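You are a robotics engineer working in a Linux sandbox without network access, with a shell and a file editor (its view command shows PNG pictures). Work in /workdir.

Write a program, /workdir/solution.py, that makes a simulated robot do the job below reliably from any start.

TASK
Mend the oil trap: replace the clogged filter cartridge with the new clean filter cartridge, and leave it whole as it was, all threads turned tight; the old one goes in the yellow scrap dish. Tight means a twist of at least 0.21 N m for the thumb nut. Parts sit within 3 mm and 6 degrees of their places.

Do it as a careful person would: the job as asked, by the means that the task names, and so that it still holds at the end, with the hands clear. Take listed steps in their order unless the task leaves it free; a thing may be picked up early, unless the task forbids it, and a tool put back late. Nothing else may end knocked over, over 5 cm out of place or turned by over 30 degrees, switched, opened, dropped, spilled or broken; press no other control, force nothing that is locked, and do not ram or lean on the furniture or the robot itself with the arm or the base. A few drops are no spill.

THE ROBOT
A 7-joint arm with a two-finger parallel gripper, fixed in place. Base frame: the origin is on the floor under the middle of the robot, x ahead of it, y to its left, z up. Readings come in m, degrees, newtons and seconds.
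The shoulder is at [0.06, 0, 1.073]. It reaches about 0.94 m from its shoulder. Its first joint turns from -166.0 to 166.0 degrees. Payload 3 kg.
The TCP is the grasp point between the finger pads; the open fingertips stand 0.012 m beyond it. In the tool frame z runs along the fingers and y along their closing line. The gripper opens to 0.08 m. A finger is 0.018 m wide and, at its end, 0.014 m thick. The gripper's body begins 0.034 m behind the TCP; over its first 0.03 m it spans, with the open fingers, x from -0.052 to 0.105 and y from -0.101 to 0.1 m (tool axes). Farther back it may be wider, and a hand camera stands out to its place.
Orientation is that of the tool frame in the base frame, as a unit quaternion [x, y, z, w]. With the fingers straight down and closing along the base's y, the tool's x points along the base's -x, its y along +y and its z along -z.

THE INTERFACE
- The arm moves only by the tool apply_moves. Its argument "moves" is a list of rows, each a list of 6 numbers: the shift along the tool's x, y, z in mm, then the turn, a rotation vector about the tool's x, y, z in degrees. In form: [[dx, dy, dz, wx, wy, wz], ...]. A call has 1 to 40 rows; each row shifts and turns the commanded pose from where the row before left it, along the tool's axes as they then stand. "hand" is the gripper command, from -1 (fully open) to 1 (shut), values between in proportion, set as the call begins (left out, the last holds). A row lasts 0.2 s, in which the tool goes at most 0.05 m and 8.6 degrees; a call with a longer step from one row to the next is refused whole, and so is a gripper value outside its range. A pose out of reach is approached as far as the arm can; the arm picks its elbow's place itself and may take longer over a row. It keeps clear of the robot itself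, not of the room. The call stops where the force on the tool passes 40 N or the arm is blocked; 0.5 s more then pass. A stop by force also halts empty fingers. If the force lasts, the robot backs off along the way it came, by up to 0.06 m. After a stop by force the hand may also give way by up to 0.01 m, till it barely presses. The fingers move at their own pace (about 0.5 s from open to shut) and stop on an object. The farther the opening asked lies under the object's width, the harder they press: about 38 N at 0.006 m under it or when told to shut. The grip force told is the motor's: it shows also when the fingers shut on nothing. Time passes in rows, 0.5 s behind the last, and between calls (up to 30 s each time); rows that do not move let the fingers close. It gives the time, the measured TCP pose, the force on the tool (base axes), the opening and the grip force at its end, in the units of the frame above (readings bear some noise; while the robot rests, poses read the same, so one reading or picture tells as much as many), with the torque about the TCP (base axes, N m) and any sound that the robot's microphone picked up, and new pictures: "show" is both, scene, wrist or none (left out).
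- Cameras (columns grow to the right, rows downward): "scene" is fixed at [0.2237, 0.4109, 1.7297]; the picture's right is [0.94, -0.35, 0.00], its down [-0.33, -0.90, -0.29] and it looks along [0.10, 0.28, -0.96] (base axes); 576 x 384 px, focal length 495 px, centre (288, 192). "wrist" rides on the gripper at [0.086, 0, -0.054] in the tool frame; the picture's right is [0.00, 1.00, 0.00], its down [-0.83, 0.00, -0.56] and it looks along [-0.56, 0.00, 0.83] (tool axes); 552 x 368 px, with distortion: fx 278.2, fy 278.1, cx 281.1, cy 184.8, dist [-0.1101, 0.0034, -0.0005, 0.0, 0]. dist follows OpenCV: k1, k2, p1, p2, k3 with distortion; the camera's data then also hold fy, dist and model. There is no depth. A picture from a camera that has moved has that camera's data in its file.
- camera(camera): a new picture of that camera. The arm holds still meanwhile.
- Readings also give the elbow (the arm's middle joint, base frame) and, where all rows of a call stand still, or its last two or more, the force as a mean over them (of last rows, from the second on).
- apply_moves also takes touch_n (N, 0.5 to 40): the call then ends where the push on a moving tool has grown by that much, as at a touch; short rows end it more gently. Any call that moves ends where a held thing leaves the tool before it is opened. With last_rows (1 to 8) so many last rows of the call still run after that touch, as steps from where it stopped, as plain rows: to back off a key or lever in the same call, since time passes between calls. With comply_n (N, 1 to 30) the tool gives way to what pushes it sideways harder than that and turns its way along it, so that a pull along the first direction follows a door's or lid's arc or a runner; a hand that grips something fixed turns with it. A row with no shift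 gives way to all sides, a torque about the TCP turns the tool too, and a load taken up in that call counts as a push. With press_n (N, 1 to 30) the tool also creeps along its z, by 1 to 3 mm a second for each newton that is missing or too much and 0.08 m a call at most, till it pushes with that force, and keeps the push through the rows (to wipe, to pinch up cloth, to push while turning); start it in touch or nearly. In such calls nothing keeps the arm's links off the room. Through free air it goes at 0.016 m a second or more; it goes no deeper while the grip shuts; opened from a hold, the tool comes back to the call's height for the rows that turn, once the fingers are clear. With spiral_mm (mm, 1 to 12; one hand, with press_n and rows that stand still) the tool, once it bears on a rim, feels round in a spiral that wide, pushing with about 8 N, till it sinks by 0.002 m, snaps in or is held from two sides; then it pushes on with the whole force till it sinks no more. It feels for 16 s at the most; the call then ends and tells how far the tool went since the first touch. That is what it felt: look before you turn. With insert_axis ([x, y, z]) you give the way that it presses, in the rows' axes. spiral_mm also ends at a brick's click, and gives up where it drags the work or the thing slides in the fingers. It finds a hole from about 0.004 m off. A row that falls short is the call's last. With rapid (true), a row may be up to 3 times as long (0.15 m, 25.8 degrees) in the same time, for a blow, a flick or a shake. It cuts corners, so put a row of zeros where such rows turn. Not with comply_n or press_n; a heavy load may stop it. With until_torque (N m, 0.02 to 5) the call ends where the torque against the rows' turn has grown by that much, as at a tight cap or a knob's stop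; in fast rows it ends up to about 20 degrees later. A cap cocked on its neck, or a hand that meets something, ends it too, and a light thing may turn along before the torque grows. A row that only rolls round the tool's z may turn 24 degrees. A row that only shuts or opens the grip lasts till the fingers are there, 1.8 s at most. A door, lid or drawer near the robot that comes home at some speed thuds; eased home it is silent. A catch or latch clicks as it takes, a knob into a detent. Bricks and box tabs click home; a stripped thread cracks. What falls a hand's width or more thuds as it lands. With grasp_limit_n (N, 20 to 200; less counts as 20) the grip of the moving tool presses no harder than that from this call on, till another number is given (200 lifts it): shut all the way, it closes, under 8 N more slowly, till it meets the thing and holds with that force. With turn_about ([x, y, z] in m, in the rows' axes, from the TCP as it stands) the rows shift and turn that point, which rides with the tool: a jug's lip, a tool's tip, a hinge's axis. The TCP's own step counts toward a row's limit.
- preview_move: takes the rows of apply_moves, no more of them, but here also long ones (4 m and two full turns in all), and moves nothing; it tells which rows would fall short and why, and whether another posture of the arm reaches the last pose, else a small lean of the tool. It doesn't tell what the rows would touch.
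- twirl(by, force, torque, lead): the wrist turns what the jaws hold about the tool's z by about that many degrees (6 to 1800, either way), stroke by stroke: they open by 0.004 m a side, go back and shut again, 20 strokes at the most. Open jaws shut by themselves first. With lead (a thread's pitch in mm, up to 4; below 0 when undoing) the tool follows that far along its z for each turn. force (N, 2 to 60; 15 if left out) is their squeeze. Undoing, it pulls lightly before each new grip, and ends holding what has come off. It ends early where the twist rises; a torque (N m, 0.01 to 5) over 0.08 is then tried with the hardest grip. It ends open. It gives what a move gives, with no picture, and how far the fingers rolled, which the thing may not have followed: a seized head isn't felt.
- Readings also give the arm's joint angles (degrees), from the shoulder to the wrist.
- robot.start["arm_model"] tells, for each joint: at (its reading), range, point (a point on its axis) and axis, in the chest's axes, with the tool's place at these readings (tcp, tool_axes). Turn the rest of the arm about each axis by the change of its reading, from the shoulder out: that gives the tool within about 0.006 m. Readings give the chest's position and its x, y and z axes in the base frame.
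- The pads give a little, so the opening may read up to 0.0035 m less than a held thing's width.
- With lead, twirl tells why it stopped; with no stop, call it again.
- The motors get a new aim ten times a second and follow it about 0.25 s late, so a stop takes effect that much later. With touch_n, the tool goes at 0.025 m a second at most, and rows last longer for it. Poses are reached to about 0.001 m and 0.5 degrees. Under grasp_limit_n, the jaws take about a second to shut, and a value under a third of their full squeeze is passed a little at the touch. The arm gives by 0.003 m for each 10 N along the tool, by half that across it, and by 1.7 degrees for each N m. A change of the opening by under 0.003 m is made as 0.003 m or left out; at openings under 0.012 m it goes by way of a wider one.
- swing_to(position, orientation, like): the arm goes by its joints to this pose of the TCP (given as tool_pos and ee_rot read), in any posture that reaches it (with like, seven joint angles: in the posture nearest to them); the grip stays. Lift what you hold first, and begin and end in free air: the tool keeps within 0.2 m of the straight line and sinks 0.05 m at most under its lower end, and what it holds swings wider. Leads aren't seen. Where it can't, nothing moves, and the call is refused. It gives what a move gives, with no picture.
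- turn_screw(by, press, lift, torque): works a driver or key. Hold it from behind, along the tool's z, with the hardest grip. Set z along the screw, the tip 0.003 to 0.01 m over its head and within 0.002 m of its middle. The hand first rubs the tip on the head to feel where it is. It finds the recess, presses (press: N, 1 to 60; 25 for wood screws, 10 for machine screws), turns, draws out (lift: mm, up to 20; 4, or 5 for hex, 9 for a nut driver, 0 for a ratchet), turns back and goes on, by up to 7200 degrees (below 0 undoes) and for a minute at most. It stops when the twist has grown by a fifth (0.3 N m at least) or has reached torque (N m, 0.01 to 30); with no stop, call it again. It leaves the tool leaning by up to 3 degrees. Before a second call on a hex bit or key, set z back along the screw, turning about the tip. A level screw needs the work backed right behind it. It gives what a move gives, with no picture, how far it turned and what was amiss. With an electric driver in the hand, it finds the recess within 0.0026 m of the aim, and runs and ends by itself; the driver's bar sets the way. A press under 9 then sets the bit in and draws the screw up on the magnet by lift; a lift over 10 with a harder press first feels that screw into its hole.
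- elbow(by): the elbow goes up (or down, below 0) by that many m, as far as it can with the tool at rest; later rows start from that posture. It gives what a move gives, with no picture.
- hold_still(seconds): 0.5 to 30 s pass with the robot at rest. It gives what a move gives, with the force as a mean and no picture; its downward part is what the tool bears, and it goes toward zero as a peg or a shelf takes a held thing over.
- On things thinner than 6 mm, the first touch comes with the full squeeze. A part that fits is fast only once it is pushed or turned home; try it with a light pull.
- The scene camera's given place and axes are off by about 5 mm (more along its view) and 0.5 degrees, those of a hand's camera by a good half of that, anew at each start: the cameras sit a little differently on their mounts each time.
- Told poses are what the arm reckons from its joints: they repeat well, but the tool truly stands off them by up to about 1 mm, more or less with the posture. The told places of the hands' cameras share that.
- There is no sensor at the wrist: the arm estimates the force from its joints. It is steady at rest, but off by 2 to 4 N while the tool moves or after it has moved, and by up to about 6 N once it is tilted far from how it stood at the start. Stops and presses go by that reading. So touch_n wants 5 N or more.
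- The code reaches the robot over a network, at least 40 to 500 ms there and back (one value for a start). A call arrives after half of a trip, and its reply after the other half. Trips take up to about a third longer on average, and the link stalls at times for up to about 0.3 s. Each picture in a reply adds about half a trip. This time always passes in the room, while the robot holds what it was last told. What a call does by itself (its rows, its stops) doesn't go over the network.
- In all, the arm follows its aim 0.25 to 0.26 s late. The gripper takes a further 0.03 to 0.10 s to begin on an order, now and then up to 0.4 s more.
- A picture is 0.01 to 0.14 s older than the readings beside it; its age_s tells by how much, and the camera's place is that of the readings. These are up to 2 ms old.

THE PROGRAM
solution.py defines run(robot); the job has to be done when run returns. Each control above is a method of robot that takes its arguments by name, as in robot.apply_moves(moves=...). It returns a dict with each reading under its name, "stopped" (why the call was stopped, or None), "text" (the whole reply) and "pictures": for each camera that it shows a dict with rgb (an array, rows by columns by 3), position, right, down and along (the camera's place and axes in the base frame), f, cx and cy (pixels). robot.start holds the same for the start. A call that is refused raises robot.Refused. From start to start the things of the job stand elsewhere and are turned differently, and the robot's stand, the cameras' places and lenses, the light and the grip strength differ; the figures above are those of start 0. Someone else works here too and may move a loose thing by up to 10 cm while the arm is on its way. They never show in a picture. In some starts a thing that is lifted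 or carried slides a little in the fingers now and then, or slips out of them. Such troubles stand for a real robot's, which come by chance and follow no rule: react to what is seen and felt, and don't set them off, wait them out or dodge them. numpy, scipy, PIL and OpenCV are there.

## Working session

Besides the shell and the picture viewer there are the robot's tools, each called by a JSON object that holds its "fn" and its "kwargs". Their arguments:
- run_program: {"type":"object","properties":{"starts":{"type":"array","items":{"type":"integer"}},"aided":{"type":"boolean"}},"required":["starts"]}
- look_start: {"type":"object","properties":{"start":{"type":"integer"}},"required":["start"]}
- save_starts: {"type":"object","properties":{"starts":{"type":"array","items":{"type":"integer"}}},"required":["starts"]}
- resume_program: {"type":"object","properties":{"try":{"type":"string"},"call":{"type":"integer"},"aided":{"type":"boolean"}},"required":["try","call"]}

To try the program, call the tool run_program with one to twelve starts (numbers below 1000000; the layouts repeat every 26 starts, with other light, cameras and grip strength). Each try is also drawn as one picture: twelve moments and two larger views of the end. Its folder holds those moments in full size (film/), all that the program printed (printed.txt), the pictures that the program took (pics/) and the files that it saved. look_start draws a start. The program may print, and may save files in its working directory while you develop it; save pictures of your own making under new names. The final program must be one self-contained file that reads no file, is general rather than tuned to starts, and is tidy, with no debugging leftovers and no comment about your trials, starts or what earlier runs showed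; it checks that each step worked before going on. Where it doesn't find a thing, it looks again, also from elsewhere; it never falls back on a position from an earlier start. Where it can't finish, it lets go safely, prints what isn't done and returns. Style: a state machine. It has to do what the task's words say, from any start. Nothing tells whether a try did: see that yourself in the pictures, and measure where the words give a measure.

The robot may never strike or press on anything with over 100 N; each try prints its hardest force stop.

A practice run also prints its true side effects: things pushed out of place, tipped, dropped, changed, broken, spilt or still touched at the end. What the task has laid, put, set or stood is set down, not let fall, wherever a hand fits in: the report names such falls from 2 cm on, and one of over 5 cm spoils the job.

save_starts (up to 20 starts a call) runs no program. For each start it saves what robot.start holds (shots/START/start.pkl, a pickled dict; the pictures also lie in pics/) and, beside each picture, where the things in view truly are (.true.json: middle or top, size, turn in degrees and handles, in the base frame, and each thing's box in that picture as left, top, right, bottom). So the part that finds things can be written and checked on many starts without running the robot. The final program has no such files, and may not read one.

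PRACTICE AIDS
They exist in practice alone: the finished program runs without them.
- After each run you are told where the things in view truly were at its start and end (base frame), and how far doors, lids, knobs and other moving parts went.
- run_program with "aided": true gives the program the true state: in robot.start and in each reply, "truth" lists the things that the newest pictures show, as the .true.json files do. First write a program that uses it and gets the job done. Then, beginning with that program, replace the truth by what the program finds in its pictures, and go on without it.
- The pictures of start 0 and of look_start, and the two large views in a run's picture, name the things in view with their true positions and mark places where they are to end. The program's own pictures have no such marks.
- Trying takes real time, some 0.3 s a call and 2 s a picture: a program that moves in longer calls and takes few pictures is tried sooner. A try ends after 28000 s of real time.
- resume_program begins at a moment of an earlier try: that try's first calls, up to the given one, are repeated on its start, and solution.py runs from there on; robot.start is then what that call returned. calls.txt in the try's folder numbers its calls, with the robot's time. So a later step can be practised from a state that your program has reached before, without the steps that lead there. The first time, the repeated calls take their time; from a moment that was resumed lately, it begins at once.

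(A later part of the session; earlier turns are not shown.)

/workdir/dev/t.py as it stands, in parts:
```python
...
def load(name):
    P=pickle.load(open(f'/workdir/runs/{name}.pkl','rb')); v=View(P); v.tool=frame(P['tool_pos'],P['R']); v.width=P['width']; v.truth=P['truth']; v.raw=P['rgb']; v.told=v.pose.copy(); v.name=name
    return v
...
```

```bash
cd /workdir && cat dev/lib.py; cat solution.py; ls runs; cat runs/010_start3/calls.txt | sed -n 1,14p | cut -c1-300; python3 -c "
import json,glob
for f in glob.glob('shots/3/pics/*scene*.true.json'): print(json.dumps(json.load(open(f)))[:3000])"
```

```text
import numpy as np, pickle, cv2, time
from scipy.spatial.transform import Rotation as Rot
np.set_printoptions(precision=4, suppress=True, linewidth=160)
UP=np.array([0,0,1.])
def rot(axis,d): return Rot.from_euler(axis,d,degrees=True).as_matrix()
def wrap(a,period=360.): return (a+period/2)%period-period/2
def tool_axes(h,pitch=0.):
    "h: way the camera looks; pitch>0 raises the camera"
    return rot('z',h)@np.diag([-1.,1,-1])@rot('y',pitch)
class Arm:
    def __init__(s,robot):
        s.r=robot; s.last=robot.start; s.note(robot.start); s.sh=np.array([0.06,0,1.073]); s.sync()
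    def sync(s): s.c=(s.p,s.h,s.pitch); s.cR=s.R
    def note(s,o):
        if 'tool_pos' in o: s.last=o; open('log.txt','a').write(o['text'].replace('\n',' | ')+'\n')
        if 'truth' in o: s.rawtruth=o['truth']
        return o
    @property
    def p(s): return np.array(s.last['tool_pos'])
    @property
    def R(s): return Rot.from_quat(s.last['ee_rot']).as_matrix()
    def az(s,p): return np.degrees(np.arctan2(p[1]-s.sh[1],p[0]-s.sh[0]))
    @property
    def h(s):
        y=s.R[:,1]; h=np.degrees(np.arctan2(-y[0],y[1]))
        guess=s.az(s.p)-s.last['joint angles'][6]
        return guess+wrap(h-guess)
    @property
    def pitch(s):
        R=tool_axes(s.h).T@s.R
        return np.degrees(np.arctan2(R[0,2],R[2,2]))
    def rows(s,p,h,pitch,step=0.04,astep=8):
        (p0,h0,t0),R=s.c,s.cR
        n=max(1,int(np.ceil(max(np.linalg.norm(p-p0)/step,np.hypot(h-h0,pitch-t0)/astep))))
        out=[]
        for i in range(1,n+1):
            R1=tool_axes(h0+(h-h0)*i/n,t0+(pitch-t0)*i/n)
            out.append([float(x) for x in (*(R.T@(p-p0)/n*1000),*Rot.from_matrix(R.T@R1).as_rotvec(degrees=True))])
            R=R1
        return out
    def go(s,p,h=None,pitch=0.,step=0.04,astep=7.5,still=0,**kw):
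        h=s.c[1] if h is None else h; p=np.array(p,float)
        rows=s.rows(p,h,pitch,step,astep)
        if 'hand' in kw: rows=[[0]*6]+rows
        rows+=[[0]*6]*still
        while rows:
            o=s.note(s.r.apply_moves(moves=rows[:40],**kw)); rows=rows[40:]
            if o['stopped']: break
        s.c=(p,h,pitch); s.cR=tool_axes(h,pitch)
        if o['stopped'] or 'press_n' in kw: s.sync()
        elif 'touch_n' not in kw and np.linalg.norm(s.last['wrist_force'])<3 and np.linalg.norm(s.p-p)>0.0016 and np.linalg.norm(s.p-p)<0.008 and not kw.get('grasp_limit_n'):
            s.c=(s.p,h,pitch); return s.go(p,h,pitch)
        if not kw and (o['stopped'] or np.linalg.norm(s.p-p)>0.005): raise RuntimeError(o['text'])
        return o
    def up(s,dz,**kw): return s.go(s.c[0]+[0,0,dz],s.c[1],s.c[2],**kw)
    def to_z(s,z,**kw): return s.up(z-s.c[0][2],**kw)
    def err(s,p,h,pitch=0):
        return np.r_[(s.p-p)*1000, Rot.from_matrix(s.R@tool_axes(h,pitch).T).as_rotvec(degrees=True)].round(2)
    def cmd(s,w): return float(np.clip(1-w/0.04,-1,1))
    def hand(s,w,n=1,**kw):
        return s.note(s.r.apply_moves(moves=[[0]*6]*n,hand=s.cmd(w),**kw))
    def pic(s,cam='wrist',name=None):
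        o=s.note(s.r.camera(camera=cam)); P=o['pictures'][cam]
        if name: pickle.dump(dict(P,tool_pos=s.p,R=s.R,truth=o.get('truth'),width=s.last['width']),open(name+'.pkl','wb'))
        return P
    def show(s,tag='',q=False):
        o=s.last
        print(tag,'t',o['time_s'],'p',s.p,'h %.1f'%s.h,'F',o['wrist_force'],'M',o['moment'],'w',o['width'],'g',o['grip_force'],o['joint angles'] if q else '',(o['stopped'] or '')[:70])
def things(a,name):
    return [t for t in a.rawtruth if t['name']==name]
def tprint(a,*names):
    for t in a.rawtruth:
        if t['name'] in names: print('   T',t['name'],t.get('centre'),'yaw',t.get('yaw'),'tilt',t.get('tilt'),t.get('foot_top_z'))
def extra(o):
    std=('time_s','tool_pos','ee_rot','wrist_force','moment','width','grip_force','joint angles','elbow','chest position','chest axes',"joints allow a turn about the tool's z of")
    return [l for l in o['text'].split('\n') if l.split(':')[0] not in std]
import sys,time; sys.path.insert(0,'/workdir/dev')
from lib import *
def run(robot):
    a=Arm(robot); a.hand(0.04,n=2); a.sync()
    def nut():
        t=things(a,'thumb nut'); b=things(a,'oil trap base')[0]; bar=things(a,'clamp bar')[0]
        return f"nuts {[x['yaw'] for x in t]} {[x['foot_top_z'][0] for x in t]} bar {bar['tilt']} base {b['yaw']} {b['centre'][:2]}"
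    N=[np.array(t['centre']) for t in things(a,'thumb nut')]
    def at(k,rel):
        h=a.az(N[k])+rel
        a.hand(0.04); a.sync(); a.to_z(max(0.89,a.p[2])); a.go([N[k][0],N[k][1],0.89],h); a.pic(); a.to_z(0.8475,step=0.01)
    def tw(t,by=360):
        o=a.note(robot.twirl(by=by,lead=1.25,torque=t,force=15)); print(t,extra(o),nut(),o['time_s']); a.sync()
    at(1,-60); a.pic(name='seatB0'); a.go(a.c[0],a.c[1]+200); a.pic(name='seatB1'); a.go(a.c[0],a.c[1]-200)
    a.hand(0.0,n=2); a.go(a.c[0],a.c[1]+200,grasp_limit_n=200); print('B loosened',nut()); a.hand(0.04); a.pic(name='upB1'); a.go(a.c[0],a.c[1]-200); a.pic(name='upB0')
    at(0,120); tw(0.35); a.pic(name='lowA')
    at(1,120); tw(0.25); tw(0.35); tw(0.45); a.pic(name='highB')
    at(0,120); tw(0.35,90)
    at(0,0); a.hand(0.0,n=2)
    for i in range(14):
        o=a.go(a.c[0],a.c[1]+4,still=1,grasp_limit_n=200); print('  ',o['moment'][2],'h %.1f'%a.h,nut(),extra(o)[1:])
    a.hand(0.04); a.sync(); a.to_z(0.9)
002_start1
005_start3
006_start3
007_start3
008_start3
009_start3
010_start3
011_start3
012_start3
013_start3
014_start3
015_start3
016_start3
017_start3
018_start0
018_start1
018_start11
018_start17
018_start21
018_start22
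018_start26
018_start4
018_start43
018_start8
019_start13
019_start3
1 3.0 s apply_moves
2 4.2 s apply_moves
3 4.3 s camera
4 7.1 s apply_moves
5 7.2 s camera
6 11.8 s apply_moves
7 11.9 s camera
8 17.3 s apply_moves
9 18.7 s apply_moves
10 21.7 s apply_moves
11 24.7 s apply_moves
12 27.6 s apply_moves
13 30.7 s apply_moves
14 33.7 s apply_moves
{"time_s": 0.0, "things": [{"name": "oil trap base", "centre": [0.285, 0.557, 0.787], "size": [0.202, 0.092, 0.117], "yaw": -1.0, "tilt": 0, "foot_top_z": [0.728, 0.845], "box": [227, 187, 322, 285]}, {"name": "clean filter cartridge", "centre": [0.468, 0.573, 0.753], "size": [0.038, 0.038, 0.05], "yaw": 62.0, "tilt": 0, "foot_top_z": [0.728, 0.778], "box": [340, 290, 364, 314]}, {"name": "trap bowl", "centre": [0.285, 0.557, 0.788], "size": [0.058, 0.058, 0.066], "yaw": -1.0, "tilt": 0, "foot_top_z": [0.755, 0.821], "box": [256, 212, 290, 250]}, {"name": "clamp bar", "centre": [0.285, 0.557, 0.827], "size": [0.142, 0.026, 0.012], "yaw": -1.0, "tilt": 0, "foot_top_z": [0.821, 0.833], "box": [240, 200, 307, 263]}, {"name": "thumb nut", "centre": [0.229, 0.558, 0.84], "size": [0.029, 0.029, 0.015], "yaw": -1.0, "tilt": 0, "foot_top_z": [0.833, 0.848], "box": [241, 191, 260, 210]}, {"name": "thumb nut", "centre": [0.341, 0.556, 0.84], "size": [0.029, 0.029, 0.015], "yaw": -1.0, "tilt": 0, "foot_top_z": [0.833, 0.848], "box": [286, 240, 305, 259]}, {"name": "clogged filter cartridge", "centre": [0.285, 0.557, 0.78], "size": [0.038, 0.038, 0.05], "yaw": -1.0, "tilt": 0, "foot_top_z": [0.755, 0.805], "box": [262, 220, 284, 245]}, {"name": "yellow scrap dish", "top": [0.18, 0.689, 0.732], "size": [0.09, 0.12], "yaw": 2.0}]}
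```

View /workdir/start0/pics/000_scene.png

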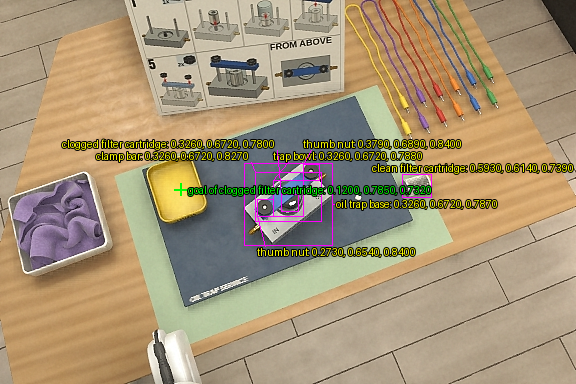

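```bash
cd /workdir && df -h . /tmp | cat; du -sh runs; ls runs/019_start3 runs/019_start3/pics | head -50; cat runs/019_start3/pics/*wrist.json | head -c 900; echo; tail -3 runs/019_start3/log.txt; cat runs/019_start3/printed.txt | head -30 | cut -c1-420
```

```text
Filesystem      Size  Used Avail Use% Mounted on
/dev/vda        252G  1.9G   80G   3% /
/dev/vda        252G  1.9G   80G   3% /
339M	runs
runs/019_start3:
calls.txt
film
film.png
highB.pkl
log.txt
lowA.pkl
pics
printed.txt
seatB0.pkl
seatB1.pkl
solution.py
upB0.pkl
upB1.pkl

runs/019_start3/pics:
000_scene.json
000_scene.png
000_wrist.json
000_wrist.png
006_wrist.json
006_wrist.png
008_wrist.json
008_wrist.png
011_wrist.json
011_wrist.png
018_wrist.json
018_wrist.png
021_wrist.json
021_wrist.png
026_wrist.json
026_wrist.png
030_wrist.json
030_wrist.png
035_wrist.json
035_wrist.png
043_wrist.json
043_wrist.png
048_wrist.json
048_wrist.png
055_wrist.json
055_wrist.png
{"position": [0.142, 0.3752, 1.1367], "right": [-0.0008, 1.0, 0.0004], "down": [0.8257, 0.0004, 0.5641], "along": [0.5641, 0.0008, -0.8257], "f": 278.2, "cx": 281.1, "cy": 184.8, "fy": 278.1, "dist": [-0.1101, 0.0034, -0.0005, 0.0, 0], "model": "radial", "age_s": 0.092}{"position": [0.2559, 0.5506, 0.9435], "right": [-0.0562, 0.9984, -0.003], "down": [0.8236, 0.0481, 0.5652], "along": [0.5644, 0.0293, -0.825], "f": 278.2, "cx": 281.1, "cy": 184.8, "fy": 278.1, "dist": [-0.1101, 0.0034, -0.0005, 0.0, 0], "model": "radial", "age_s": 0.09}{"position": [0.2556, 0.5506, 0.9006], "right": [-0.0561, 0.9984, -0.0018], "down": [0.8231, 0.0472, 0.566], "along": [0.5651, 0.0302, -0.8245], "f": 278.2, "cx": 281.1, "cy": 184.8, "fy": 278.1, "dist": [-0.1101, 0.0034, -0.0005, 0.0, 0], "model": "radial", "age_s": 0.074}{"position": [0.4192, 0.5897, 0.9017], "right":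 [0.3949, -0.9188, 0.0026], "down": [
time_s: 180.0 | tool_pos: [0.2289, 0.5581, 0.8474] | ee_rot: [0.903, -0.43, 0.0, -0.001] | wrist_force: [0.6, 0.3, -0.4] | moment: [0.15, -0.06, -0.05] | width: 0.0265 | grip_force: 34.4 | joint angles: [65.9, 25.4, 7.2, 120.2, -5.6, 34.6, -52.0] | elbow: [0.136, 0.1949, 1.3231] | joints allow a turn about the tool's z of: [210.0, -190.0] | chest position: [-0.0, -0.0001, 1.0731] | chest axes: [[1.0, 0.0, 0.0], [0.0, 1.0, 0.0], [0.0, 0.0, 1.0]]
time_s: 181.0 | tool_pos: [0.2289, 0.5581, 0.8474] | ee_rot: [0.903, -0.43, 0.0, -0.001] | wrist_force: [0.3, -0.5, -0.4] | mean force: [0.26, -0.43, -0.36] | moment: [0.21, -0.04, 0.02] | width: 0.0405 | grip_force: 0.1 | joint angles: [65.9, 25.4, 7.2, 120.2, -5.6, 34.6, -52.1] | elbow: [0.136, 0.1949, 1.3231] | joints allow a turn about the tool's z of: [210.0, -190.0] | chest position: [-0.0, -0.0001, 1.0731] | chest axes: [[1.0, 0.0, 0.0], [0.0, 1.0, 0.0], [0.0, 0.0, 1.0]]
time_s: 181.9 | tool_pos: [0.2284, 0.5579, 0.8998] | ee_rot: [0.903, -0.43, 0.0, -0.001] | wrist_force: [0.8, -1.0, -1.0] | moment: [0.21, -0.03, -0.07] | width: 0.0405 | grip_force: 0.0 | joint angles: [64.8, 19.4, 8.6, 120.2, -4.5, 40.6, -52.8] | elbow: [0.126, 0.1701, 1.344] | joints allow a turn about the tool's z of: [200.0, -190.0] | chest position: [-0.0, -0.0001, 1.0731] | chest axes: [[1.0, 0.0, 0.0], [0.0, 1.0, 0.0], [0.0, 0.0, 1.0]]
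B loosened nuts [-1.0, -161.0] [0.833, 0.834] bar 0 base -1.0 [0.285, 0.557]
0.35 ['mean force: [0.2, 0.05, -1.02]', 'fingers rolled: 96.0', 'strokes: 3', 'stopped: the twist at the wrist rose to the torque asked for'] nuts [-73.0, -158.0] [0.833, 0.834] bar 0 base -1.0 [0.285, 0.557] 59.4
0.25 ['mean force: [-1.77, 0.29, 0.07]', 'fingers rolled: 138.0', 'strokes: 3', 'stopped: the twist at the wrist rose to the torque asked for'] nuts [-72.0, 63.0] [0.833, 0.833] bar 0 base -1.0 [0.285, 0.557] 86.1
0.35 ['mean force: [0.42, -0.08, 0.09]', 'fingers rolled: 1.0', 'strokes: 2', 'stopped: the twist at the wrist rose to the torque asked for'] nuts [-72.0, 58.0] [0.833, 0.833] bar 0 base -1.0 [0.285, 0.557] 98.0
0.45 ['mean force: [0.05, -0.6, -0.29]', 'fingers rolled: 278.0', 'strokes: 5', 'stopped: the twist at the wrist rose to the torque asked for'] nuts [-73.0, 42.0] [0.833, 0.833] bar 0 base -2.0 [0.285, 0.556] 135.6
0.35 ['mean force: [-0.4, 0.87, 0.27]', 'fingers rolled: 21.0', 'strokes: 2', 'stopped: the twist at the wrist rose to the torque asked for'] nuts [-73.0, 42.0] [0.833, 0.833] bar 0 base -2.0 [0.285, 0.556] 158.2
   0.17 h 76.7 nuts [-74.0, 42.0] [0.833, 0.833] bar 0 base -3.0 [0.285, 0.555] []
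   0.07 h 81.1 nuts [-74.0, 42.0] [0.833, 0.833] bar 0 base -3.0 [0.285, 0.555] []
   -0.53 h 84.2 nuts [-74.0, 42.0] [0.833, 0.833] bar 0 base -3.0 [0.285, 0.555] []
   -0.66 h 87.7 nuts [-73.0, 42.0] [0.833, 0.833] bar 0 base -2.0 [0.285, 0.555] []
   -0.38 h 91.9 nuts [-73.0, 42.0] [0.833, 0.833] bar 0 base -2.0 [0.285, 0.555] []
   -0.59 h 96.3 nuts [-72.0, 42.0] [0.833, 0.833] bar 0 base -2.0 [0.285, 0.555] []
   -0.53 h 100.3 nuts [-72.0, 42.0] [0.833, 0.833] bar 0 base -2.0 [0.285, 0.555] []
   -0.3 h 104.4 nuts [-72.0, 42.0] [0.833, 0.833] bar 0 base -2.0 [0.285, 0.555] []
   -0.13 h 108.6 nuts [-72.0, 42.0] [0.833, 0.833] bar 0 base -2.0 [0.285, 0.555] []
   -0.09 h 112.3 nuts [-72.0, 42.0] [0.833, 0.833] bar 0 base -2.0 [0.285, 0.555] []
   0.15 h 116.7 nuts [-72.0, 42.0] [0.833, 0.833] bar 0 base -2.0 [0.285, 0.555] []
   0.16 h 120.9 nuts [-72.0, 42.0] [0.833, 0.833] bar 0 base -2.0 [0.285, 0.555] []
   -0.02 h 124.8 nuts [-72.0, 42.0] [0.833, 0.833] bar 0 base -2.0 [0.285, 0.555] []
   -0.05 h 129.1 nuts [-72.0, 42.0] [0.833, 0.833] bar 0 base -2.0 [0.285, 0.555] []
```

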